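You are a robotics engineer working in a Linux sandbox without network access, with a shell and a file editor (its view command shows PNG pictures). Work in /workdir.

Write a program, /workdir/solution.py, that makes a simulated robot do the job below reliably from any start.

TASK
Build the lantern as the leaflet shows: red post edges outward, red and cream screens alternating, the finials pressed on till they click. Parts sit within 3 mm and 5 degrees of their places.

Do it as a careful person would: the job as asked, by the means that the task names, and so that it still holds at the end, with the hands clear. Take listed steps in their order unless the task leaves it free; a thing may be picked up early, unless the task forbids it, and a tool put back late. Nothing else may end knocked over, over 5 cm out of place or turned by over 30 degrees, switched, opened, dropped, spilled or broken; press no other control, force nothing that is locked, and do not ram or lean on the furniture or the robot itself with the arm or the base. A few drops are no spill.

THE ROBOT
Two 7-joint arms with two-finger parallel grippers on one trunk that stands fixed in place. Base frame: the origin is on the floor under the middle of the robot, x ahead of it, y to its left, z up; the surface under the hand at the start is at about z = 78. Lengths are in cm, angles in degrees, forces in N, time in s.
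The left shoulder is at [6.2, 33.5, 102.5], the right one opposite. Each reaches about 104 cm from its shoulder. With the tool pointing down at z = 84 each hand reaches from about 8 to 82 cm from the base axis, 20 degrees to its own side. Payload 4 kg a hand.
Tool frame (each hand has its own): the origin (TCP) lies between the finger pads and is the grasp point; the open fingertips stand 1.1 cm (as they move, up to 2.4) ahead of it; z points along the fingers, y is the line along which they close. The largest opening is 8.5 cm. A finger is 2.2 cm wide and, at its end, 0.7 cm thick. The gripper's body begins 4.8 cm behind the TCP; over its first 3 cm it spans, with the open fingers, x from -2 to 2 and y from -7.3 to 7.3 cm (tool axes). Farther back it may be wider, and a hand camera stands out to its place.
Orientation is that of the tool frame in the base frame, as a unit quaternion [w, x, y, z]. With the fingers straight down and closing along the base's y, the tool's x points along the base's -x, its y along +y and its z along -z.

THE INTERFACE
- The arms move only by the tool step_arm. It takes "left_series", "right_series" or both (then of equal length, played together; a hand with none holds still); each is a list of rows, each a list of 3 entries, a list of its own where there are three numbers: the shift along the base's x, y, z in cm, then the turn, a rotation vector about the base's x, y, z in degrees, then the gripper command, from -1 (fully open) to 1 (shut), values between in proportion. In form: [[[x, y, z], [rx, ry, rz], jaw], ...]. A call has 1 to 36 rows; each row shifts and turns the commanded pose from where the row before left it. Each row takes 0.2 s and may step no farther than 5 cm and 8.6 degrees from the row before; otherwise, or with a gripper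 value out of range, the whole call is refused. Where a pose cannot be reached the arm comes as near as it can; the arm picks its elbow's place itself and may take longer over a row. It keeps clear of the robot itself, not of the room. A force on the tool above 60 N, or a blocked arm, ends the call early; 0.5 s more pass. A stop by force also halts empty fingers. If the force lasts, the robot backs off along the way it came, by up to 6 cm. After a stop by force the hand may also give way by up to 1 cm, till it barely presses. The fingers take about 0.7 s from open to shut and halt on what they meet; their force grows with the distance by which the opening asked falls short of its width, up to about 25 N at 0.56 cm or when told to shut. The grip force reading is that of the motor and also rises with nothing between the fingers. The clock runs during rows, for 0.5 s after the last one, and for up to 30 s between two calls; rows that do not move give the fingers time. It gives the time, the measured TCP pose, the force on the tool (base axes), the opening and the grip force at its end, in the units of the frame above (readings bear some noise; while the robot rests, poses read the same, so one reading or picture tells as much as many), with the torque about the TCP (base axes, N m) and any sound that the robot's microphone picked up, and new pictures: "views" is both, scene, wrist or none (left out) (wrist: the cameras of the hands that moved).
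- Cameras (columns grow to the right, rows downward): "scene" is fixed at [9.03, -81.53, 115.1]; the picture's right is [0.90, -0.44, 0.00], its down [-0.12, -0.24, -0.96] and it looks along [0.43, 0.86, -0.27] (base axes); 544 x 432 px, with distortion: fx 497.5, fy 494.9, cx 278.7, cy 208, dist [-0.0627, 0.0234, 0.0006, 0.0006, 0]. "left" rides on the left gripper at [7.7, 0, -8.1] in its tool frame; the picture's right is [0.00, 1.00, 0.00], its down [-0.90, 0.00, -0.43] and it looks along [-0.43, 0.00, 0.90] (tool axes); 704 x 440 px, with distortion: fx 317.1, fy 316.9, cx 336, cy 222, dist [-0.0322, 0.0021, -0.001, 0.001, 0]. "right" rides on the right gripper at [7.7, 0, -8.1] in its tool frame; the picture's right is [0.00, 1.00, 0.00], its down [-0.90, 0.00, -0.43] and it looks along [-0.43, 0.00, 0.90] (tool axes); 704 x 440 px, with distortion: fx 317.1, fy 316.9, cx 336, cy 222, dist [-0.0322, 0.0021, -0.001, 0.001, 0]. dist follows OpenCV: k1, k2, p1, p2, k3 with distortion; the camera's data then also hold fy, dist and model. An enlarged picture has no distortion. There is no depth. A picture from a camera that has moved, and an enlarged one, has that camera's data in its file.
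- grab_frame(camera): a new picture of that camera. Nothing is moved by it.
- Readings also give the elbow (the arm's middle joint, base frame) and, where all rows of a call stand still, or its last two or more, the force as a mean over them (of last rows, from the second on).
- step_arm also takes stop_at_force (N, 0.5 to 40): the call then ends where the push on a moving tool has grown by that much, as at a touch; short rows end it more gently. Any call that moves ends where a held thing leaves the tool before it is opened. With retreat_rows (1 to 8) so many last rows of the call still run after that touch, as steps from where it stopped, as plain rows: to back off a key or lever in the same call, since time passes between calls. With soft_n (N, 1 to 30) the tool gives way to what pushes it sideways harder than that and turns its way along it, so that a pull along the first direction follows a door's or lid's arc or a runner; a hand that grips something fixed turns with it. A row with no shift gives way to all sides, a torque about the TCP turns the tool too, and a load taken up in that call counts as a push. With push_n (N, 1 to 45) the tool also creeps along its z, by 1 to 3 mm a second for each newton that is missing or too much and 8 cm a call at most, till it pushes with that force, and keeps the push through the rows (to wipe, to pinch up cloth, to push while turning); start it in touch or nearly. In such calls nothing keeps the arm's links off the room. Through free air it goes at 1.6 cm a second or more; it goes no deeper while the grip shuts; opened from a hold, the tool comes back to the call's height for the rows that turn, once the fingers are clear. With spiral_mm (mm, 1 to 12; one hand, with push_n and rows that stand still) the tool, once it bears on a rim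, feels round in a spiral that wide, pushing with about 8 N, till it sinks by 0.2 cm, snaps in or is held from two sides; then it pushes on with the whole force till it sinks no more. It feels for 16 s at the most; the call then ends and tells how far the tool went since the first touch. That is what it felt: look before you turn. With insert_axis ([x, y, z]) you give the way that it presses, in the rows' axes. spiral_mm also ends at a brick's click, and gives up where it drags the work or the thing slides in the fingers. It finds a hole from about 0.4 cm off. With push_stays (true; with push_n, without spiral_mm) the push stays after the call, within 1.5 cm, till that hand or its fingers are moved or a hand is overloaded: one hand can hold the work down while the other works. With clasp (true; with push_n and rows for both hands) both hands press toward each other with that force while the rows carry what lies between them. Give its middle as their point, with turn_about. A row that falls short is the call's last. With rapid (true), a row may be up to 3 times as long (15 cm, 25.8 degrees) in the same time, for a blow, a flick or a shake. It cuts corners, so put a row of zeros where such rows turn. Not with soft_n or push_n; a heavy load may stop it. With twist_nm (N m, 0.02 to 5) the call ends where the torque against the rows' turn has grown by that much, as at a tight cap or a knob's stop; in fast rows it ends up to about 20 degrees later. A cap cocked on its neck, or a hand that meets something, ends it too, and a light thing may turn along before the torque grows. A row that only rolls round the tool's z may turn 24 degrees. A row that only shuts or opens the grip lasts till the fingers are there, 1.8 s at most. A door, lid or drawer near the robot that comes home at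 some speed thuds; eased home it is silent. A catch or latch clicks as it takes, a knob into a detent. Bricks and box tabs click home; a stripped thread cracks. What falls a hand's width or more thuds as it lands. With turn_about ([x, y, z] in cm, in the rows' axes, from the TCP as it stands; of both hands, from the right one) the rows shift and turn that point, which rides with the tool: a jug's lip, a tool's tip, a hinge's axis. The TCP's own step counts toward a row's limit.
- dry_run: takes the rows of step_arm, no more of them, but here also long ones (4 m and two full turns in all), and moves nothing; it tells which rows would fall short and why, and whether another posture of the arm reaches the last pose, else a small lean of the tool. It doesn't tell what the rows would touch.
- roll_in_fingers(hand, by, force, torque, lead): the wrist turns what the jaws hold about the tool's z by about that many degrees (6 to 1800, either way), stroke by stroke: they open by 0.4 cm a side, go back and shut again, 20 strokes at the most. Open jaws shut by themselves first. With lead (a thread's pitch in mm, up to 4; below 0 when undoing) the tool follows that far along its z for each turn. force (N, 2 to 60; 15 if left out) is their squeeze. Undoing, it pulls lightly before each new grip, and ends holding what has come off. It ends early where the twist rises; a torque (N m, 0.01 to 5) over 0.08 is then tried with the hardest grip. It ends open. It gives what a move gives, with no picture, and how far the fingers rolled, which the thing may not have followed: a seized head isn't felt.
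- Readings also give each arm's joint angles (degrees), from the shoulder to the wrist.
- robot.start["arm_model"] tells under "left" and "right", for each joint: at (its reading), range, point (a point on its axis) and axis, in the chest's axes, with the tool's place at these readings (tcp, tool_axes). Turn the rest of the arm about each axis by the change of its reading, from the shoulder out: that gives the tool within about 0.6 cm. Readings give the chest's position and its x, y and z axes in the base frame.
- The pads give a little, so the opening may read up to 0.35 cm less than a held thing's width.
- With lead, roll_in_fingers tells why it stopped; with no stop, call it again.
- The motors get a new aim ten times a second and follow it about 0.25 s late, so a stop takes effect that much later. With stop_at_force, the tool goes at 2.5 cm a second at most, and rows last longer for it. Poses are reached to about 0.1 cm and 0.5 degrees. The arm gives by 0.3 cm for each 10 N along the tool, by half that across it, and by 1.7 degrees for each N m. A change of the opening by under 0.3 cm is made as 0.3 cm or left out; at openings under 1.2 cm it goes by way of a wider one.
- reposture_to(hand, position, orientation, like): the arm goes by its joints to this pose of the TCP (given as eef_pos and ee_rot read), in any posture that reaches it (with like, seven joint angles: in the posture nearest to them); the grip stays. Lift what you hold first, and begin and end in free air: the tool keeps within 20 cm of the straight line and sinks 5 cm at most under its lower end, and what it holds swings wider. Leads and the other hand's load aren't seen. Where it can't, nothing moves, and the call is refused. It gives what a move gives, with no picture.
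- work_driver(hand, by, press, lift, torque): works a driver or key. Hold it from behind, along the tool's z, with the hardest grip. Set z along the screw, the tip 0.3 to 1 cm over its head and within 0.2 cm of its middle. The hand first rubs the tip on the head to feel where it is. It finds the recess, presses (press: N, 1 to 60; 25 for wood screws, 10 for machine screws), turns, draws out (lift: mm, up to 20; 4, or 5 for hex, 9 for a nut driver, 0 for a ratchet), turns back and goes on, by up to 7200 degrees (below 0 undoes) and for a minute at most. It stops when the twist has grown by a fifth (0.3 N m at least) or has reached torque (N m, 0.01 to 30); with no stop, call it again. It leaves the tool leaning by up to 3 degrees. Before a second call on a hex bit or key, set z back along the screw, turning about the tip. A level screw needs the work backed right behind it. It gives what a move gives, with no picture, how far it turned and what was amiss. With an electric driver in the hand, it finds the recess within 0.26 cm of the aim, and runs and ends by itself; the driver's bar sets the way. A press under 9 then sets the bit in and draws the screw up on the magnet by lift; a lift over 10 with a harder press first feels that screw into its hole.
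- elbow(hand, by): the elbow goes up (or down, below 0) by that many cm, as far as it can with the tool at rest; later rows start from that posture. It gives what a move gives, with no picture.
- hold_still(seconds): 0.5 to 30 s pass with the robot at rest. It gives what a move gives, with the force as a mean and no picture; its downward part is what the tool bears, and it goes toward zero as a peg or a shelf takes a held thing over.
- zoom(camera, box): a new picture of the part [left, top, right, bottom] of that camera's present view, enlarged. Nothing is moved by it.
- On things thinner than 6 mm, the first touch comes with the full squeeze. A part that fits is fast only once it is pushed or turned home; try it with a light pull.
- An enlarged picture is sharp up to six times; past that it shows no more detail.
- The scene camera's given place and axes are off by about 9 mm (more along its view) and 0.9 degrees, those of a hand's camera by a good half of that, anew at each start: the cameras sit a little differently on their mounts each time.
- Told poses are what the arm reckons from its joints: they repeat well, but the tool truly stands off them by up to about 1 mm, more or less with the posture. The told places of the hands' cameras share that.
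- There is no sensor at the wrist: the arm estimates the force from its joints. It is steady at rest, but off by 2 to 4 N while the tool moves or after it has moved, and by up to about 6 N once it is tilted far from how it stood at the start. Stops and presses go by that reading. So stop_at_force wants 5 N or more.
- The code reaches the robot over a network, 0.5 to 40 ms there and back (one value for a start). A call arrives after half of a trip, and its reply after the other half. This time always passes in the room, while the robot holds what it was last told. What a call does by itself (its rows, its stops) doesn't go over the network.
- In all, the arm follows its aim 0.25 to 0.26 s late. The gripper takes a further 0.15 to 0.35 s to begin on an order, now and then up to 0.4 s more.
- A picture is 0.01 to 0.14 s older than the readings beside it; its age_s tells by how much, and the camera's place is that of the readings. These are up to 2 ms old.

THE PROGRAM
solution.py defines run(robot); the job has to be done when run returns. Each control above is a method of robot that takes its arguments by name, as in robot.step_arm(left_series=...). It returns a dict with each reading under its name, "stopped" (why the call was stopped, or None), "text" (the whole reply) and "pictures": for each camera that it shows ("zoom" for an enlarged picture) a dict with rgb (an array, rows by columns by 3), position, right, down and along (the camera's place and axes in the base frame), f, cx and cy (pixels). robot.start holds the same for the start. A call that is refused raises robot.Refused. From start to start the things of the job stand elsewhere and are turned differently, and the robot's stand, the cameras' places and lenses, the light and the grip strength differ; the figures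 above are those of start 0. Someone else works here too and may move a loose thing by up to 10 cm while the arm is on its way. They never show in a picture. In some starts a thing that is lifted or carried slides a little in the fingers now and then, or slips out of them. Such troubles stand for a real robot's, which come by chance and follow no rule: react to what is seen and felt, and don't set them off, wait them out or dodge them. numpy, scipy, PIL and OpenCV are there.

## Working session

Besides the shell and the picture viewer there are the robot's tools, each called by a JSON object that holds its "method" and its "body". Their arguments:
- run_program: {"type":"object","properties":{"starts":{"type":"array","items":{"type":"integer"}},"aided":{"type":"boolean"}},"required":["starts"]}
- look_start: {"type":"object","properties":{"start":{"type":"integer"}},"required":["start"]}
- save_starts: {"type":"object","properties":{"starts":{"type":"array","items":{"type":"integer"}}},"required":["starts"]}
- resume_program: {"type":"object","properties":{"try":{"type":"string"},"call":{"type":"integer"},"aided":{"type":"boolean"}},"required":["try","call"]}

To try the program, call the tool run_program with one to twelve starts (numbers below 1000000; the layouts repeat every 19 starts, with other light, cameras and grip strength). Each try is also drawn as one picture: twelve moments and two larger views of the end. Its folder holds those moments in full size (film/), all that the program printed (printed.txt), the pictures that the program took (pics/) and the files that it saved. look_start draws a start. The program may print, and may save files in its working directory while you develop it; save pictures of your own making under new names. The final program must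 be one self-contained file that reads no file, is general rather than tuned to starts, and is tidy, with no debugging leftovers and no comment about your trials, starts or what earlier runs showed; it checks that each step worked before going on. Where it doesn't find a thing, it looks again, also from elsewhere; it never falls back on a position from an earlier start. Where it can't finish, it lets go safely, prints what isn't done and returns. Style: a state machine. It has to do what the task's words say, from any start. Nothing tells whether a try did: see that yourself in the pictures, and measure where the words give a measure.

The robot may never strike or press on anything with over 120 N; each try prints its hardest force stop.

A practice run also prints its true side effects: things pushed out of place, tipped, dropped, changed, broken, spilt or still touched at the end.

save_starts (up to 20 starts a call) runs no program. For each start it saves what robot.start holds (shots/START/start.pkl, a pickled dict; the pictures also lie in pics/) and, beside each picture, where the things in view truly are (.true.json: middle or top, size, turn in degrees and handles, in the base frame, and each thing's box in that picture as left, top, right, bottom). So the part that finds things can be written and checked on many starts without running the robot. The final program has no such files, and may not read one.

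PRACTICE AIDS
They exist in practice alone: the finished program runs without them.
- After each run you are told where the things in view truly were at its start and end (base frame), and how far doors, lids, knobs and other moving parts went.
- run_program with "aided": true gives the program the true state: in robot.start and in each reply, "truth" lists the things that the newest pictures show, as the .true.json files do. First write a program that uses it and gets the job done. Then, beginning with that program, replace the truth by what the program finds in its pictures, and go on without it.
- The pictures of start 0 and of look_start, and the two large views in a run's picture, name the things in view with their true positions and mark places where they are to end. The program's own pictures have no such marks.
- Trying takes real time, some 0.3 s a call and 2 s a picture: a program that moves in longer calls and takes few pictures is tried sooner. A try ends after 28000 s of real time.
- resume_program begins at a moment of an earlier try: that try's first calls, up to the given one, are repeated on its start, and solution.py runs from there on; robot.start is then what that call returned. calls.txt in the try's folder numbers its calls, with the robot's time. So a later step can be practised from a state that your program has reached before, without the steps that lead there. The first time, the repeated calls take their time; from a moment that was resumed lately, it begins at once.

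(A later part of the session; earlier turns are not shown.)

```bash
cd /workdir; cat src/c_vision.py
```

```text
# -------------------------------------------------------------------------------- vision

class View:
    """A picture of a hand camera, with the hand's pose and the correction of the mount."""

    def __init__(self, picture, tool, opening, lens, mount):
        self.rgb = np.float32(picture["rgb"])
        self.smooth = cv2.GaussianBlur(self.rgb, (0, 0), 0.8)
        self.size = vec(self.rgb.shape[1], self.rgb.shape[0])
        self.focal = vec(picture["f"], picture.get("fy", picture["f"]))
        self.centre = vec(picture["cx"], picture["cy"]) - 0.5
        self.dist = np.array(picture.get("dist", np.zeros(5)), float)
        left, _, right = np.linalg.svd(np.column_stack([picture[k] for k in ("right", "down", "along")]))
        self.told = Pose(tool @ lens, left @ right)
        self.tool = tool
        self.fingers = Thing(fingers_shape(opening), tool)
        self.remount(mount)

    def remount(self, mount):
        self.camera = self.tool @ mount @ self.tool.inv() @ self.told
        self.eye = self.camera.p

    def project(self, points):
        local = self.camera.inv() @ points
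        depth = np.maximum(local[..., 2], 0.5)
        x, y = np.clip(local[..., 0] / depth, -2, 2), np.clip(local[..., 1] / depth, -2, 2)
        k1, k2, p1, p2, k3 = self.dist
        r2 = x * x + y * y
        gain = 1 + r2 * (k1 + r2 * (k2 + r2 * k3))
        bent = np.stack([x * gain + 2 * p1 * x * y + p2 * (r2 + 2 * x * x),
                         y * gain + p1 * (r2 + 2 * y * y) + 2 * p2 * x * y], -1)
        return np.where(local[..., 2:] > 0.5, bent * self.focal + self.centre, -1e4)

    def contains(self, pixels, margin=2.0):
        return np.all((pixels > margin) & (pixels < self.size - 1 - margin), axis=-1)

    def shows(self, points, others=()):
        """Which points are in the picture and not behind the fingers or the other things."""
        seen = self.contains(self.project(points)) & ~self.fingers.hides(points, self.eye, 0.08)
        for other in others:
            seen &= ~other.hides(points, self.eye, -0.03)
        return seen

    def sample(self, pixels, image=None):
        grid = np.float32(pixels).reshape(len(pixels), -1, 2)
        image = self.smooth if image is None else image
        values = cv2.remap(image, grid, None, cv2.INTER_LINEAR, borderMode=cv2.BORDER_REPLICATE)
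        return values.reshape(*pixels.shape[:-1], 3)

    def colours(self, points, others=()):
        """The colours at those of the points that it shows."""
        points = points[self.shows(points, others)]
        return self.sample(self.project(points)) if len(points) else np.zeros((0, 3))

    def scale(self, point):
        """Pixels to the cm at that point."""
        return self.focal[0] / norm(point - self.eye)


class Trace:
    """The colour steps across a thing's visible edges in one view."""

    def __init__(self, thing, view, others, reach):
        scale = view.scale(thing.middle)
        eye = thing.pose.inv() @ view.eye
        points, tangents = thing.shape.outline(eye, max(3.0 / scale, 0.08))
        points, tangents = thing.pose @ points, tangents @ thing.pose.R.T
        seen = view.shows(points, others)
        if thing.shape is not FINIAL:
            seen &= ~thing.hides(points, view.eye, -0.03)
        points, tangents = points[seen], tangents[seen]
        self.view, self.points, self.scale = view, points, scale
        if not len(points):
            return
        pixels = view.project(points)
        along = unit(view.project(points + 0.01 * tangents) - pixels)
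        self.pixels, self.normals = pixels, along[:, ::-1] * [1, -1]
        self.rates = np.stack([((view.project(points + 0.01 * e) - pixels) * self.normals).sum(1)
                               for e in np.eye(3)], 1) / 0.01
        self.half = int(np.clip(reach * scale, 4, 120))
        offsets = np.arange(-self.half - 1, self.half + 2)
        line = pixels[:, None] + offsets[:, None] * self.normals[:, None]
        colours = sum(view.sample(line + shift * along[:, None]) for shift in (-1.2, 0, 1.2)) / 3
        self.steps = norm(colours[:, 2:] - colours[:, :-2])
        self.contrast = self.steps / (6 + 0.04 * colours[:, 1:-1].mean(-1))
        self.evidence = self.contrast ** 2 / (1 + self.contrast ** 2)
        self.peaks = np.zeros_like(self.steps, bool)
        self.peaks[:, 1:-1] = (self.steps[:, 1:-1] > self.steps[:, :-2]) & (self.steps[:, 1:-1] >= self.steps[:, 2:])

    def jacobian(self, frame, pivot):
        """Pixels across the edges for each cm and degree of motion in that frame."""
        lever = np.cross(self.points - pivot, self.rates)
        return np.hstack([self.rates @ frame, np.radians(lever @ frame)])

    def nearest(self, spread):
        """For each point, the offset of the likeliest edge and the trust in it."""
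        offsets = np.arange(-self.half, self.half + 1)
        liking = self.peaks * self.evidence * np.exp(-0.5 * (offsets / spread) ** 2)
        best = np.clip(liking.argmax(1), 1, len(offsets) - 2)
        rows = np.arange(len(best))
        before, at, after = (self.steps[rows, best + k] for k in (-1, 0, 1))
        fine = np.clip(0.5 * (before - after) / np.minimum(before - 2 * at + after, -1e-6), -0.5, 0.5)
        return offsets[best] + fine, self.evidence[rows, best] * self.peaks[rows, best]


def traces_of(thing, views, others, reach):
    traces = [Trace(thing, view, others, reach) for view in views]
    return [trace for trace in traces if len(trace.points) >= 6]


def agreement(thing, views, others=()):
    """The share of its visible outline along which the pictures show an edge."""
    hits = []
    for trace in traces_of(thing, views, others, 0):
        tolerance = max(1.0, 0.04 * trace.scale)
        offsets, trust = trace.nearest(tolerance)
        hits.append(trust * (np.abs(offsets) < 1.3 * tolerance))
    return float(np.concatenate(hits).mean()) if hits else 0.0


class Fit:
    """Moves a thing onto its edges in the views.

    slack is how far it may be off: three shifts and three turns in the frame, by default its own.
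    """

    def __init__(self, thing, views, slack, others=(), frame=None):
        self.thing, self.views, self.others = thing, views, others
        self.slack = np.maximum(np.array(slack, float), 1e-4)
        self.start, self.frame, self.step = thing.pose, frame or thing.pose, np.zeros(6)
        radius = norm(thing.corners - self.frame.p).max()
        self.reach = self.slack[:3].max() + radius * math.radians(self.slack[3:].max())
        self.random = np.random.default_rng(0)
        self.score = 0.0

    def advance(self, step):
        self.step = self.step + step
        self.thing = self.thing.at(self.start.nudged(self.step, self.frame))

    def jacobian(self, trace):
        return trace.jacobian(self.frame.R, self.frame @ self.step[:3])

    def search(self, share):
        """Takes the best of many poses within that share of the slack."""
        tries = self.random.normal(size=(1500, 6)) * self.slack * share
        tries[0] = 0
        merit, count = np.zeros(len(tries)), 0
        for trace in traces_of(self.thing, self.views, self.others, 2.5 * self.reach * share):
            blur = max(0.7, 0.12 * self.reach * share * trace.scale)
            ridge = ndimage.maximum_filter1d(trace.evidence * trace.peaks, int(blur) | 1, axis=1)
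            ridge = ndimage.gaussian_filter1d(ridge, blur / 2 + 0.4, axis=1)
            some = np.arange(0, len(ridge), 1 + len(ridge) // 250)
            columns = np.rint(self.jacobian(trace)[some] @ tries.T).astype(int) + trace.half
            merit += ridge[some[:, None], np.clip(columns, 0, 2 * trace.half)].sum(0)
            count += len(some)
        merit = merit / max(count, 1) - 0.003 * (((self.step + tries) / self.slack) ** 2).sum(1)
        self.advance(tries[merit.argmax()])
        self.score = merit.max()
        return self

    def polish(self):
        """Narrows the search, then settles by least squares; the score is the agreement."""
        self.search(0.45).search(0.2)
        for spread in (0.15, 0.1, 0.06, 0.04, 0.04):
            system, pull = np.diag(self.slack ** -2.0), -self.step / self.slack ** 2
            for trace in traces_of(self.thing, self.views, self.others, 3 * spread):
                offsets, weights = weighted_offsets(trace, spread)
                jacobian = self.jacobian(trace)
                system += jacobian.T @ (weights[:, None] * jacobian)
                pull += jacobian.T @ (weights * offsets)
            self.advance(np.linalg.solve(system, pull))
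        self.score = agreement(self.thing, self.views, self.others)
        return self


def best_fit(fits, keep=3):
    """Of several first guesses, the thing that agrees best with the views, and its agreement."""
    hopeful = sorted((each.search(1.0) for each in fits), key=lambda each: -each.score)[:keep]
    best = max((each.polish() for each in hopeful), key=lambda each: each.score)
    return best.thing, best.score


def fit(thing, views, slack, others=(), frame=None):
    return best_fit([Fit(thing, views, slack, others, frame)])


def slides(shifts, turns=(0,)):
    """A grid of ways in which a part may move between the pads, as steps in the tool's axes."""
    return np.array([(x, 0, z, 0, angle, 0) for x in shifts for z in shifts for angle in turns])


def slide_merits(thing, blurs, others, pads, steps):
    """How well the views, each good to its blur, show a held part after each of the steps.

    Only edges that such steps shift count, strong ones most, and each view has about the same
    say however few of them it shows.
    """
    merits = np.zeros(len(steps))
    reach = 0.3 + np.abs(steps).max(0) @ [1, 0, 0.5, 0, 0.2, 0]
    for trace in traces_of(thing, list(blurs), others, reach):
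        jacobian = trace.jacobian(pads.R, pads.p)
        weights = np.minimum(norm(jacobian * [2, 0, 2, 0, 12, 0]) / trace.scale, 1) ** 2
        some = np.flatnonzero(weights > 0.05)
        some = some[::1 + len(some) // 120]
        if len(some):
            blur = max(1.0, blurs[trace.view] * trace.scale)
            bell = -0.5 * (np.arange(-int(2.5 * blur), int(2.5 * blur) + 1) / blur) ** 2
            strength = (trace.peaks * trace.contrast ** 2 / (9 + trace.contrast ** 2))[some]
            ridge = np.exp(ndimage.grey_dilation(np.log(strength + 1e-4), structure=bell[None], mode="constant", cval=-9))
            columns = np.clip(np.rint(jacobian[some] @ steps.T).astype(int) + trace.half, 0, 2 * trace.half)
            merits += weights[some] @ np.take_along_axis(ridge, columns, 1) / (weights[some].sum() + 3)
    return merits


def sweep(thing, view, others):
    """Slides and turns an upright thing over the table; gives it at the places where the view
    shows its edges best."""
    cell, count = 0.5, 24
    light = cv2.GaussianBlur(np.log(view.rgb + 12), (0, 0), max(0.8, 0.3 * cell * view.scale(thing.middle)))
    down, right = (slope.mean(-1) for slope in np.gradient(light, axis=(0, 1)))
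    slope = np.float32(np.stack([right, down, 0 * down], -1) / np.hypot(np.hypot(right, down), 0.03)[..., None])
    shifts = np.array([(x, y, 0) for x, y in itertools.product(cell * np.arange(-count, count + 1), repeat=2)])
    yaws, scores = np.arange(-30, 30, 3), []
    for yaw in yaws:
        turned = thing.at(thing.pose.spun(yaw))
        points, tangents = thing.shape.outline(turned.pose.inv() @ view.eye, 0.6)
        points, tangents = turned.pose @ points, tangents @ turned.pose.R.T
        some = np.flatnonzero(~turned.hides(points, view.eye, -0.03))
        some = some[::1 + len(some) // 220]
        places = points[some] + shifts[:, None]
        pixels = view.project(places)
        along = unit(view.project(places + 0.05 * tangents[some]) - pixels)
        found = view.sample(pixels, slope)
        across = np.abs(found[..., 0] * along[..., 1] - found[..., 1] * along[..., 0])
        lengthwise = np.abs((found[..., :2] * along).sum(-1))
        scores.append(((across - lengthwise) * view.contains(pixels)).mean(1))
    best = np.max(scores, axis=0).reshape(2 * count + 1, -1)
    peaks = np.flatnonzero(best == ndimage.maximum_filter(best, 3))
    finds = [thing.at(thing.pose.spun(yaws[np.argmax(scores, axis=0)[k]]).shifted(shifts[k]))
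             for k in peaks[np.argsort(-best.ravel()[peaks])]]
    return [find for find in finds if all(other.distance(find.pose.p) > 7 for other in others)][:6]


def weighted_offsets(trace, spread):
    """Offsets to the nearest edges, and weights that discount those beyond the spread."""
    spread = max(1.0, spread * trace.scale)
    offsets, trust = trace.nearest(spread)
    noise = max(1.0, 0.04 * trace.scale)
    return offsets, trust / (1 + (offsets / spread) ** 2) ** 2 / noise ** 2 * min(1.0, 40 / len(offsets))


def measure_mount(thing, views, others, mount):
    """Corrects the camera's mount so that views from several sides agree on one flat thing.

    The thing is first fitted in each view alone; those fits lead the joint one to the right edges.
    """
    slack = vec(2, 2, 0.01, 0.02, 0.02, 5, 0.4, 0.4, 0.4, 0.6, 0.6, 0.6)
    start, first, step = thing.pose, mount, np.zeros(12)
    lens = Pose(views[0].tool.inv() @ views[0].told.p)
    alone = {view: view.camera.inv() @ fit(thing, [view], (0.6, 0.6, 0.4, 0.5, 0.5, 1.2), others)[0].pose
             for view in views}
    for stage, spread in enumerate((1.0, 0.4, 0.2, 0.1, 0.1, 0.06, 0.04, 0.04)):
        system, pull = np.diag(slack ** -2.0), -step / slack ** 2
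        for trace in traces_of(thing, views, others, 3 * spread):
            view = trace.view
            if stage < 4:
                pixels = view.project(view.camera @ alone[view] @ thing.pose.inv() @ trace.points)
                offsets = ((pixels - trace.pixels) * trace.normals).sum(1)
                weights = 40 / len(offsets) / (1 + (offsets / (spread * trace.scale)) ** 2) ** 2
            else:
                offsets, weights = weighted_offsets(trace, spread)
            jacobian = np.hstack([trace.jacobian(thing.pose.R, thing.pose.p), -trace.jacobian(view.tool.R, view.eye)])
            system += jacobian.T @ (weights[:, None] * jacobian)
            pull += jacobian.T @ (weights * offsets)
        step = step + np.linalg.solve(system, pull)
        thing, mount = thing.at(start.nudged(step[:6], start)), first.nudged(step[6:], lens)
        for view in views:
            view.remount(mount)
    return thing, mount


def at_height(eye, points, height):
    """Where the sight lines through the points come to that height."""
    return eye + (points - eye) * (height - eye[2]) / (points[..., 2:] - eye[2])


class Plan:
    """A view redrawn from straight above, true for things at one height."""

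    def __init__(self, view, height, low, high, cell, others=()):
        self.low, self.cell, self.height, self.eye = np.array(low, float), cell, height, view.eye
        x, y = np.meshgrid(np.arange(low[0], high[0], cell), np.arange(low[1], high[1], cell))
        points = np.stack([x, y, np.full_like(x, height)], -1)
        self.points = points.reshape(-1, 3)
        self.valid = view.shows(self.points, others).reshape(x.shape)
        blur = max(0.6, 0.4 * cell * view.scale(points.mean((0, 1))))
        self.rgb = view.sample(view.project(points), cv2.GaussianBlur(view.rgb, (0, 0), blur))

    def point(self, row, column):
        return np.r_[self.low + self.cell * vec(column, row), self.height]

    def behind(self, thing):
        """The cells whose sight lines meet the thing before the table."""
        return thing.hides(at_height(self.eye, self.points, TABLE_Z), self.eye, 0.1).reshape(self.valid.shape)

    def cover(self, thing):
        """The cells that the first of a thing's round surfaces covers."""
        mask = np.zeros(self.valid.shape, np.uint8)
        for cone in cones(thing.shape.profiles[0][0]):
            cells = (at_height(self.eye, thing.pose @ cone, self.height)[:, :2] - self.low) / self.cell
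            cv2.fillConvexPoly(mask, cv2.convexHull(np.int32(np.rint(16 * cells))), 255, cv2.LINE_AA, 4)
        return np.clip(np.float32(mask) / 127.5 - 1, 0, 1)

    def overlap(self, thing, likeness, reach):
        """Slides a round thing by up to so many cells over a map of what looks like it; gives it
        where it covers that best and leaves least of it over around itself, and how well."""
        inside = self.cover(thing)
        around = cv2.dilate(inside, cv2.getStructuringElement(cv2.MORPH_ELLIPSE, (11, 11))) - inside

        def under(values, mask):
            return cv2.matchTemplate(np.pad(np.float32(values * self.valid), reach), mask, cv2.TM_CCORR)

        score = under(likeness, inside) / (np.maximum(under(1, inside), 0.7 * inside.sum()) + under(likeness, around))
        row, column = np.unravel_index(score.argmax(), score.shape)
        return thing.at(thing.pose.shifted(self.cell * vec(column - reach, row - reach, 0))), float(score.max())

    def match(self, loops, yaws):
        """The best flat pose for outlines that are light on their left, and its score."""
        light = cv2.GaussianBlur(np.log(self.rgb[..., 1] + 12), (0, 0), 0.7)
        slope = np.stack(np.gradient(light)[::-1], -1)
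        slope *= (ndimage.binary_erosion(self.valid, iterations=2) / np.hypot(norm(slope), 0.07))[..., None]
        points, normals = [], []
        for corners in loops:
            for a, b in zip(corners, np.roll(corners, -1, 0)):
                count = max(2, round(norm(b - a) / self.cell))
                points.append(a + np.outer((np.arange(count) + 0.5) / count, b - a))
                normals.append(np.tile(unit(b - a)[::-1] * [-1, 1], (count, 1)))
        points, normals = np.vstack(points), np.vstack(normals)
        half = int(norm(points).max() / self.cell) + 2
        best = (-1.0, None)
        for yaw in yaws:
            cells = np.rint(placed(points, yaw) / self.cell).astype(int) + half
            kernel = np.zeros((2 * half + 1, 2 * half + 1, 2))
            np.add.at(kernel, (cells[:, 1], cells[:, 0]), placed(normals, yaw) / len(points))
            score = sum(cv2.filter2D(np.float64(slope[..., k]), -1, kernel[..., k], borderType=cv2.BORDER_CONSTANT)
                        for k in (0, 1))
            if score.max() > best[0]:
                best = (score.max(), Pose.flat(self.point(*np.unravel_index(score.argmax(), score.shape)), yaw))
        return best[1], best[0]
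```

```bash
cd /workdir; cat src/d_arm.py
```

```text
# ---------------------------------------------------------------------------------- arms

UPPER_ARM, FOREARM, WRIST = 42.1, 31.4, 30.95
NEAREST, FARTHEST = 26.0, 73.0      # the wrist from the shoulder
APART = 21.0                        # the wrist from the other arm's column
MARGIN = 2.0                        # room left round things on the way
ROW_SHIFT, ROW_TURN, ROWS = 4.5, 8.2, 36


class Setback(Exception):
    """Something did not go as planned."""


class Rig:
    """The robot and its newest readings."""

    def __init__(self, robot):
        self.robot, self.reading, self.clicks = robot, robot.start, 0

    def call(self, name, **arguments):
        try:
            reply = getattr(self.robot, name)(**arguments)
        except self.robot.Refused as refusal:
            raise Setback(f"{name} was refused: {refusal}") from refusal
        if "left_eef_pos" in reply:
            self.reading = reply
        heard = [line for line in reply["text"].splitlines() if "heard" in line]
        self.clicks += any("snap" in line or "click" in line for line in heard)
        return reply


def blend(start, goal, way_round=0):
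    """The poses from start to goal, as a function of the share of the way.

    The fingers' direction swings the short way; the roll about them may go the long way round.
    """
    def parts(pose):
        swung = swing(-UP, pose.axis)
        return rotvec_of(swung), azimuth(swung.T @ -pose.R[:, 0])

    (swing0, yaw0), (swing1, yaw1) = parts(start), parts(goal)
    roll = wrap(yaw1 - yaw0)
    roll -= way_round * math.copysign(360, roll)

    def at(share):
        axes = turn(swing0 + share * (swing1 - swing0)) @ tool_axes(yaw0 + share * roll)
        return Pose(start.p + share * (goal.p - start.p), axes)

    return at, math.hypot(roll, norm(swing1 - swing0))


def leg(start, goal, way_round=0, stride=2.0):
    """Poses from start (left out) to goal, near enough together to be checked."""
    at, angle = blend(start, goal, way_round)
    count = max(1, math.ceil(norm(goal.p - start.p) / stride), math.ceil(angle / 7.5))
    return [at((k + 1) / count) for k in range(count)]


def paced(start, poses):
    """The same way as rows the arm can take, easing in and out."""
    poses = [start] + poses
    lengths = [max(norm(b.p - a.p) / ROW_SHIFT, a.angle_to(b) / ROW_TURN, 1e-6) for a, b in zip(poses, poses[1:])]
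    marks = np.r_[0, np.cumsum(lengths)]
    for count in itertools.count(1):
        speeds = np.minimum(1, 0.4 * np.minimum(np.arange(count) + 1, count - np.arange(count)))
        if speeds.sum() >= marks[-1]:
            break
    rows = []
    for mark in np.cumsum(speeds) / speeds.sum() * marks[-1]:
        k = min(np.searchsorted(marks, mark), len(lengths)) - 1
        rows.append(blend(poses[k], poses[k + 1])[0]((mark - marks[k]) / lengths[k]))
    return rows


def rows_through(start, legs):
    """Rows along the legs, with a row of rest at each corner."""
    rows = []
    for poses in legs:
        last = rows[-1] if rows else start
        if len(poses) > 1 or norm(poses[0].p - last.p) > 0.03 or last.angle_to(poses[0]) > 0.2:
            rows += paced(last, poses) + poses[-1:]
    return rows or legs[-1]


class Arm:
    """One arm with its gripper and camera."""

    def __init__(self, rig, side):
        self.rig, self.side = rig, side
        self.sign = 1 if side == "left" else -1
        start = rig.reading
        chest = Pose(start["chest position"], np.transpose(start["chest axes"]))
        column, shoulder = start["arm_model"][side]["point"][:2]
        self.shoulder = chest @ [column[0], column[1], shoulder[2]]
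        picture = start["pictures"][side]
        self.lens = self.pose.inv() @ picture["position"]
        self.gaze = self.pose.R.T @ picture["along"]
        self.aim = self.pose        # the pose asked for
        self.mount = Pose()         # correction of the camera's told place
        self.wood = None            # the trays' colour in this camera
        self.gap = OPEN             # the opening asked for
        self.load = None            # the thing held, in the tool frame
        self.grasp = None           # how it was taken
        self.width = 0.0            # the opening on it
        self.dropped = None         # a part that slipped out, as it was last known
        self.latest = None          # the newest whole picture
        self.rest = Pose(self.shoulder + vec(33, 8 * self.sign, 8), tool_axes(-60 * self.sign + 180))

    def read(self, name):
        return self.rig.reading[f"{self.side}_{name}"]

    @property
    def pose(self):
        w, x, y, z = self.read("ee_rot")
        return Pose(self.read("eef_pos"), Rotation.from_quat([x, y, z, w]).as_matrix())

    @property
    def held(self):
        return self.load.at(self.pose @ self.load.pose)

    def balls(self, gap=None):
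        if self.load:
            return np.vstack([hand_balls(self.width), self.load.balls])
        return hand_balls(max(self.gap, gap or 0))

    # kinematics

    def joints(self, poses):
        """The joint angles with the elbow on top, and the wrist's distance from the shoulder."""
        def angle(a, b, about):
            return np.degrees(np.arctan2((np.cross(a, b) * about).sum(-1), (a * b).sum(-1)))

        axes = np.array([pose.R for pose in poses])
        fingers = axes[:, :, 2]
        to_wrist = np.array([pose.p for pose in poses]) - WRIST * fingers - self.shoulder
        line, span = unit(to_wrist), np.clip(norm(to_wrist), 12, 73.4)[:, None]
        hinge = unit(np.cross(UP, line))
        foot = (UPPER_ARM ** 2 - FOREARM ** 2 + span ** 2) / (2 * span)
        upper = unit(foot * line + np.sqrt(UPPER_ARM ** 2 - foot ** 2) * np.cross(line, hinge))
        fore = unit(span * line - UPPER_ARM * upper)
        bend = unit(np.cross(fore, fingers))
        angles = np.column_stack([-np.degrees(np.arctan2(line[:, 1], line[:, 0])), angle(UP, upper, hinge),
                                  0 * line[:, 0], angle(upper, fore, hinge), angle(hinge, bend, fore),
                                  angle(fore, fingers, bend), angle(bend, -axes[:, :, 1], fingers)])
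        angles[:, ::2] *= self.sign
        return angles, norm(to_wrist)

    def strain(self, poses, moving=False):
        """0 for easy poses, 1 at the edge of what the arm can do.  A way is followed from
        the present joint angles on, so that no wrist joint is wound past its end."""
        angles, span = self.joints(poses)
        rolls = angles[:, [4, 6]]
        if moving:
            rolls = np.unwrap(rolls, period=360, axis=0)
            rolls += 360 * np.round((np.array(self.read("joint angles"))[[4, 6]] - rolls[0]) / 360)
        wrists = np.array([pose.p - WRIST * pose.axis for pose in poses])
        apart = norm(wrists[:, :2] - self.shoulder[:2] * [1, -1])
        shares = [(APART + 6 - apart) / 6, (NEAREST + 5 - span) / 5, (span - FARTHEST + 7) / 7,
                  (np.abs(rolls[:, 0]) - 115) / 40, (45 - angles[:, 5]) / 25, (angles[:, 5] - 104) / 11,
                  (np.abs(rolls[:, 1]) - 125) / 70]
        return np.maximum(np.max(shares, axis=0), 0)

    def within_reach(self, pose):
        """The pose, leaned outward if it is too far or shifted outward if it is too near."""
        to_wrist = pose.p - WRIST * pose.axis - self.shoulder
        if norm(to_wrist) > FARTHEST - 1:
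            outward = pose.p - self.shoulder
            cosine = (outward @ outward + WRIST ** 2 - (FARTHEST - 1) ** 2) / (2 * norm(outward) * WRIST)
            lean = angle_between(pose.axis, outward) - math.degrees(math.acos(min(cosine, 1)))
            return pose.turned(turn(unit(np.cross(pose.axis, outward)) * lean), pose.p)
        level = norm(to_wrist[:2])
        least = math.sqrt(max((NEAREST + 2) ** 2 - to_wrist[2] ** 2, 15 ** 2))
        return pose.shifted(np.r_[to_wrist[:2], 0] / level * max(least - level, 0))

    # motion

    def rows(self, start, poses):
        """Rows through the poses, as finely as the arm takes them, and the pose where they end."""
        rows, jaw = [], float(np.clip(1 - 2 * self.gap / OPEN, -1, 1))
        for pose in poses:
            shift, spin = (pose.p - start.p).round(2), rotvec_of(pose.R @ start.R.T).round(1)
            start = Pose(start.p + shift, turn(spin) @ start.R)
            rows.append([shift.tolist(), spin.tolist(), jaw])
        return rows, start

    def follow(self, poses, **options):
        """Goes through the poses, a row each; tells whether something stopped it."""
        if norm(poses[0].p - self.aim.p) > ROW_SHIFT or poses[0].angle_to(self.aim) > ROW_TURN:
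            poses = paced(self.aim, poses[:1]) + poses[1:]
        for first in range(0, len(poses), ROWS):
            rows, end = self.rows(self.aim, poses[first:first + ROWS])
            held = self.load and self.held
            stopped = self.rig.call("step_arm", **{f"{self.side}_series": rows}, **options)["stopped"]
            far, pressing = norm(end.p - self.pose.p) > 0.25, norm(self.read("wrist_force")) > 3
            self.aim = blend(self.pose, end)[0](0 if stopped else 0.85 if not far else 1 if pressing else 0.5)
            self.check_load(held)
            if stopped:
                return True
        return False

    def check_load(self, held):
        if self.load and self.read("opening") < min(0.6 * self.width, 0.4):
            self.dropped, self.load = held, None
            raise Setback("the part slipped out of the fingers")

    def arrive(self, rows):
        goal = rows[-1]
        for _ in range(2):
            if self.follow(rows):
                raise Setback(f"the {self.side} hand was stopped on its way")
            if norm(self.pose.p - goal.p) < 0.8 and self.pose.angle_to(goal) < 4:
                return
            if norm(self.read("wrist_force")) > 10 or norm(self.pose.p - goal.p) > 3:
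                break
            self.aim, rows = self.pose, rows_through(self.pose, [leg(self.pose, goal)])
        raise Setback(f"the {self.side} hand fell short")

    def move(self, *goals):
        """Short straight moves through room known to be free."""
        self.arrive(rows_through(self.pose, [leg(a, b) for a, b in zip([self.pose, *goals], goals)]))

    def feel(self, goal, force, careful=(0.0, 1.0), pace=0.2):
        """Goes straight toward the goal till it meets that force, in rows of that pace over its
        first and last stretch; gives the distance left."""
        start = self.aim if norm(self.aim.p - self.pose.p) < 0.25 else self.pose
        at, length = blend(start, goal)[0], max(norm(goal.p - start.p), 1e-3)
        marks = [0.0]
        while marks[-1] < length:
            fast = min(1.0, length - careful[1] - marks[-1]) if marks[-1] >= careful[0] else 0
            marks.append(marks[-1] + max(pace, fast))
        self.follow([at(min(mark / length, 1)) for mark in marks[1:]], stop_at_force=force)
        return float((goal.p - self.pose.p) @ (goal.p - start.p)) / length

    def set_gap(self, gap):
        """Moves the fingers alone; gives the opening they come to."""
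        if norm(self.aim.p - self.pose.p) > 0.25:
            self.follow([self.pose])
        self.gap = min(gap, OPEN)
        self.follow([self.aim])
        return self.read("opening")

    def let_go(self, gap):
        self.load = None
        self.set_gap(gap)

    def ways(self, goal, balls, obstacles):
        """Ways to the goal that keep clear of the obstacles, lowest first, as lists of legs.

        A part that could hang lower in the fingers is given room for that too.
        """
        start, sag = self.pose, self.grasp.sag if self.load else 0
        sagged = np.vstack([balls, self.load.at(self.load.pose.backed(sag)).balls]) if sag else balls
        room = np.minimum(clearance(balls, [start, goal], obstacles), MARGIN) - 0.2
        ease = max(1.0, *(self.strain([start, goal]) + 0.05))
        for rise, way_round in itertools.product((None, 0, 3, 6, 9, 13, 17, 22, 28)[bool(sag):], (0, 1)):
            if rise is None:
                legs = [leg(start, goal, way_round)]
                from_ends = np.array([[norm(pose.p - end.p) for end in (start, goal)] for pose in legs[0]])
                needs = [np.minimum((room + 0.3 * from_ends).min(1), MARGIN - 0.2)]
            else:
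                height = max(start.p[2], goal.p[2]) + rise
                corners = [start, start.raised(height - start.p[2]), goal.raised(height - goal.p[2]), goal]
                legs = [leg(a, b, way) for a, b, way in zip(corners, corners[1:], (0, way_round, 0))]
                needs = [min(room[0], 0.6), MARGIN - 0.2, min(room[1], 0.6)]
            legs = [[self.within_reach(pose) for pose in poses] for poses in legs]
            legs[-1][-1] = goal
            strain = self.strain([start] + sum(legs, []), moving=True)
            if strain[1:].max() <= max(ease, strain[0] + 0.05) and all(
                    np.all(clearance(body, poses, obstacles) >= need)
                    for body, poses, need in zip((balls, sagged, balls), legs, needs)):
                yield legs

    def travel(self, goal, obstacles, gap=None):
        """Goes to the goal round the obstacles, bringing empty fingers to that opening."""
        if norm(goal.p - self.pose.p) < 0.15 and goal.angle_to(self.pose) < 0.6 and gap in (None, self.gap):
            return
        for attempt in range(2):
            for legs in itertools.islice(self.ways(goal, self.balls(gap), obstacles), 3):
                rows = rows_through(self.pose, legs)
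                if self.can_follow(rows):
                    self.gap = self.gap if gap is None else gap
                    self.arrive(rows)
                    return
            if attempt == 0:
                self.unwind(obstacles)
        raise Setback(f"the {self.side} arm finds no way there")

    def can_follow(self, poses):
        stride = math.ceil(len(poses) / ROWS)
        rows = self.rows(self.pose, poses[::-stride][::-1])[0]
        return "fall short" not in self.rig.call("dry_run", **{f"{self.side}_series": rows})["text"]

    def is_wound(self):
        """Whether the elbow has wandered far from the top."""
        actual = np.array(self.read("joint angles"))
        plain = self.joints([self.pose])[0][0]
        return abs(actual[2]) > 110 or np.abs(wrap(actual - plain)[4:]).max() > 22

    def unwind(self, obstacles):
        """Rises into free air and takes the posture with the elbow on top; where that is refused,
        does it at the resting place, where the upper arm stands upright."""
        for rise in range(0, 40, 4):
            high = self.within_reach(self.pose.raised(rise))
            if clearance(self.balls(), [high], obstacles, 12)[0] >= 10:
                break
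        if rise:
            self.move(high)
        upright = self.within_reach(Pose(high.p, swing(high.axis, -UP) @ high.R))
        try:
            self.reposture(upright)
        except Setback:
            resting = Pose([*self.rest.p[:2], max(high.p[2], self.rest.p[2])], upright.R)
            self.follow(paced(self.pose, [self.within_reach(pose) for pose in leg(self.pose, resting)]))
            self.reposture(resting)

    def reposture(self, pose):
        goal = min((pose.turned(turn([0, 0, yaw]), pose.p) for yaw in (0, 30, -30, 60, -60)),
                   key=lambda each: round(self.strain([each])[0], 1))
        x, y, z, w = Rotation.from_matrix(goal.R).as_quat().tolist()
        held = self.load and self.held
        self.rig.call("reposture_to", hand=self.side, position=goal.p.tolist(), orientation=[w, x, y, z],
                      like=self.joints([goal])[0][0].tolist())
        self.aim = self.pose
        self.check_load(held)

    # camera

    def view_of(self, picture):
        return View(picture, self.pose, self.read("opening"), self.lens, self.mount)

    def look(self):
        self.latest = self.view_of(self.rig.call("grab_frame", camera=self.side)["pictures"][self.side])
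        return self.latest

    def zoom(self, point, size):
        """An enlarged picture, size cm high, round the point."""
        moved = self.latest is None or norm(self.latest.tool.p - self.pose.p) > 0.1
        whole = self.look() if moved or self.latest.tool.angle_to(self.pose) > 0.3 else self.latest
        high = np.clip(size * whole.scale(point), whole.size[1] / 6, whole.size[1])
        half = whole.size * high / whole.size[1] / 2
        centre = np.clip(whole.project(point), half, whole.size - half)
        box = [int(value) for value in np.r_[centre - half, centre + half]]
        return self.view_of(self.rig.call("zoom", camera=self.side, box=box)["pictures"]["zoom"])

    def see_load(self, views, aside, others):
        """Measures how the part sits in the fingers.  The hand's own views show whether it has
        slid sideways; whether it has slid up or down or turned is judged only with views from aside."""
        held, pads = self.held, self.pose @ Pose([0, 0, fingertip(self.width) - 1])
        others = [*others, Thing(fingers_shape(self.width), self.pose)]
        steps = slides(np.arange(-0.95, 0.96, 0.05), (0, -1.2, 1.2, -2.5, 2.5, -4, 4, -6, 6) if aside else (0,))
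        far, rise, angle = norm(steps[:, :3]), steps[:, :3] @ pads.R[2], np.abs(steps[:, 4])
        doubt = 0.1 * (1 - np.exp(-0.5 * (far / 0.14) ** 2)) + 0.1 * far ** 2 + 0.15 * (angle > 0) + 0.02 * angle
        doubt += np.minimum(15 * rise ** 2, 0.15 if aside else 3)
        blurs = {**dict.fromkeys(views, 0.06), **dict.fromkeys(aside, 0.13)}
        step = steps[np.argmax(slide_merits(held, blurs, others, pads, steps) - doubt)]
        held = held.at(held.pose.nudged(step, pads))
        held = fit(held, views, (0.015, 0.05, 0.015, 0.2, 0.05, 0.5), others, pads)[0]
        steps = slides(np.arange(-0.12, 0.125, 0.01))
        merits = slide_merits(held, dict.fromkeys(views, 0.025), others, pads, steps)
        step = steps[np.argmax(merits - 3 * norm(steps) ** 2 - 30 * (steps[:, :3] @ pads.R[2]) ** 2)]
        self.load = held.at(self.pose.inv() @ held.pose.nudged(step, pads))

    def sees(self, pose, points, others):
        """The share of the points that the camera would show from that pose of the tool."""
        eye, blocks = pose @ self.lens, [Thing(fingers_shape(self.width if self.load else self.gap), pose), *others]
        if self.load:
            blocks.append(self.load.at(pose @ self.load.pose))
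        seen = unit(points - eye) @ (pose.R @ self.gaze) > math.cos(math.radians(32))
        for thing in blocks:
            seen &= ~thing.hides(points, eye, 0.1 if thing not in others else -0.05)
        return seen.mean()

    def facing(self, point, distance, yaw, tilt):
        """The tool's pose with the camera that far from the point and looking at it."""
        axes = tool_axes(yaw, tilt)
        return Pose(point - axes @ (distance * self.gaze + self.lens), axes)
```

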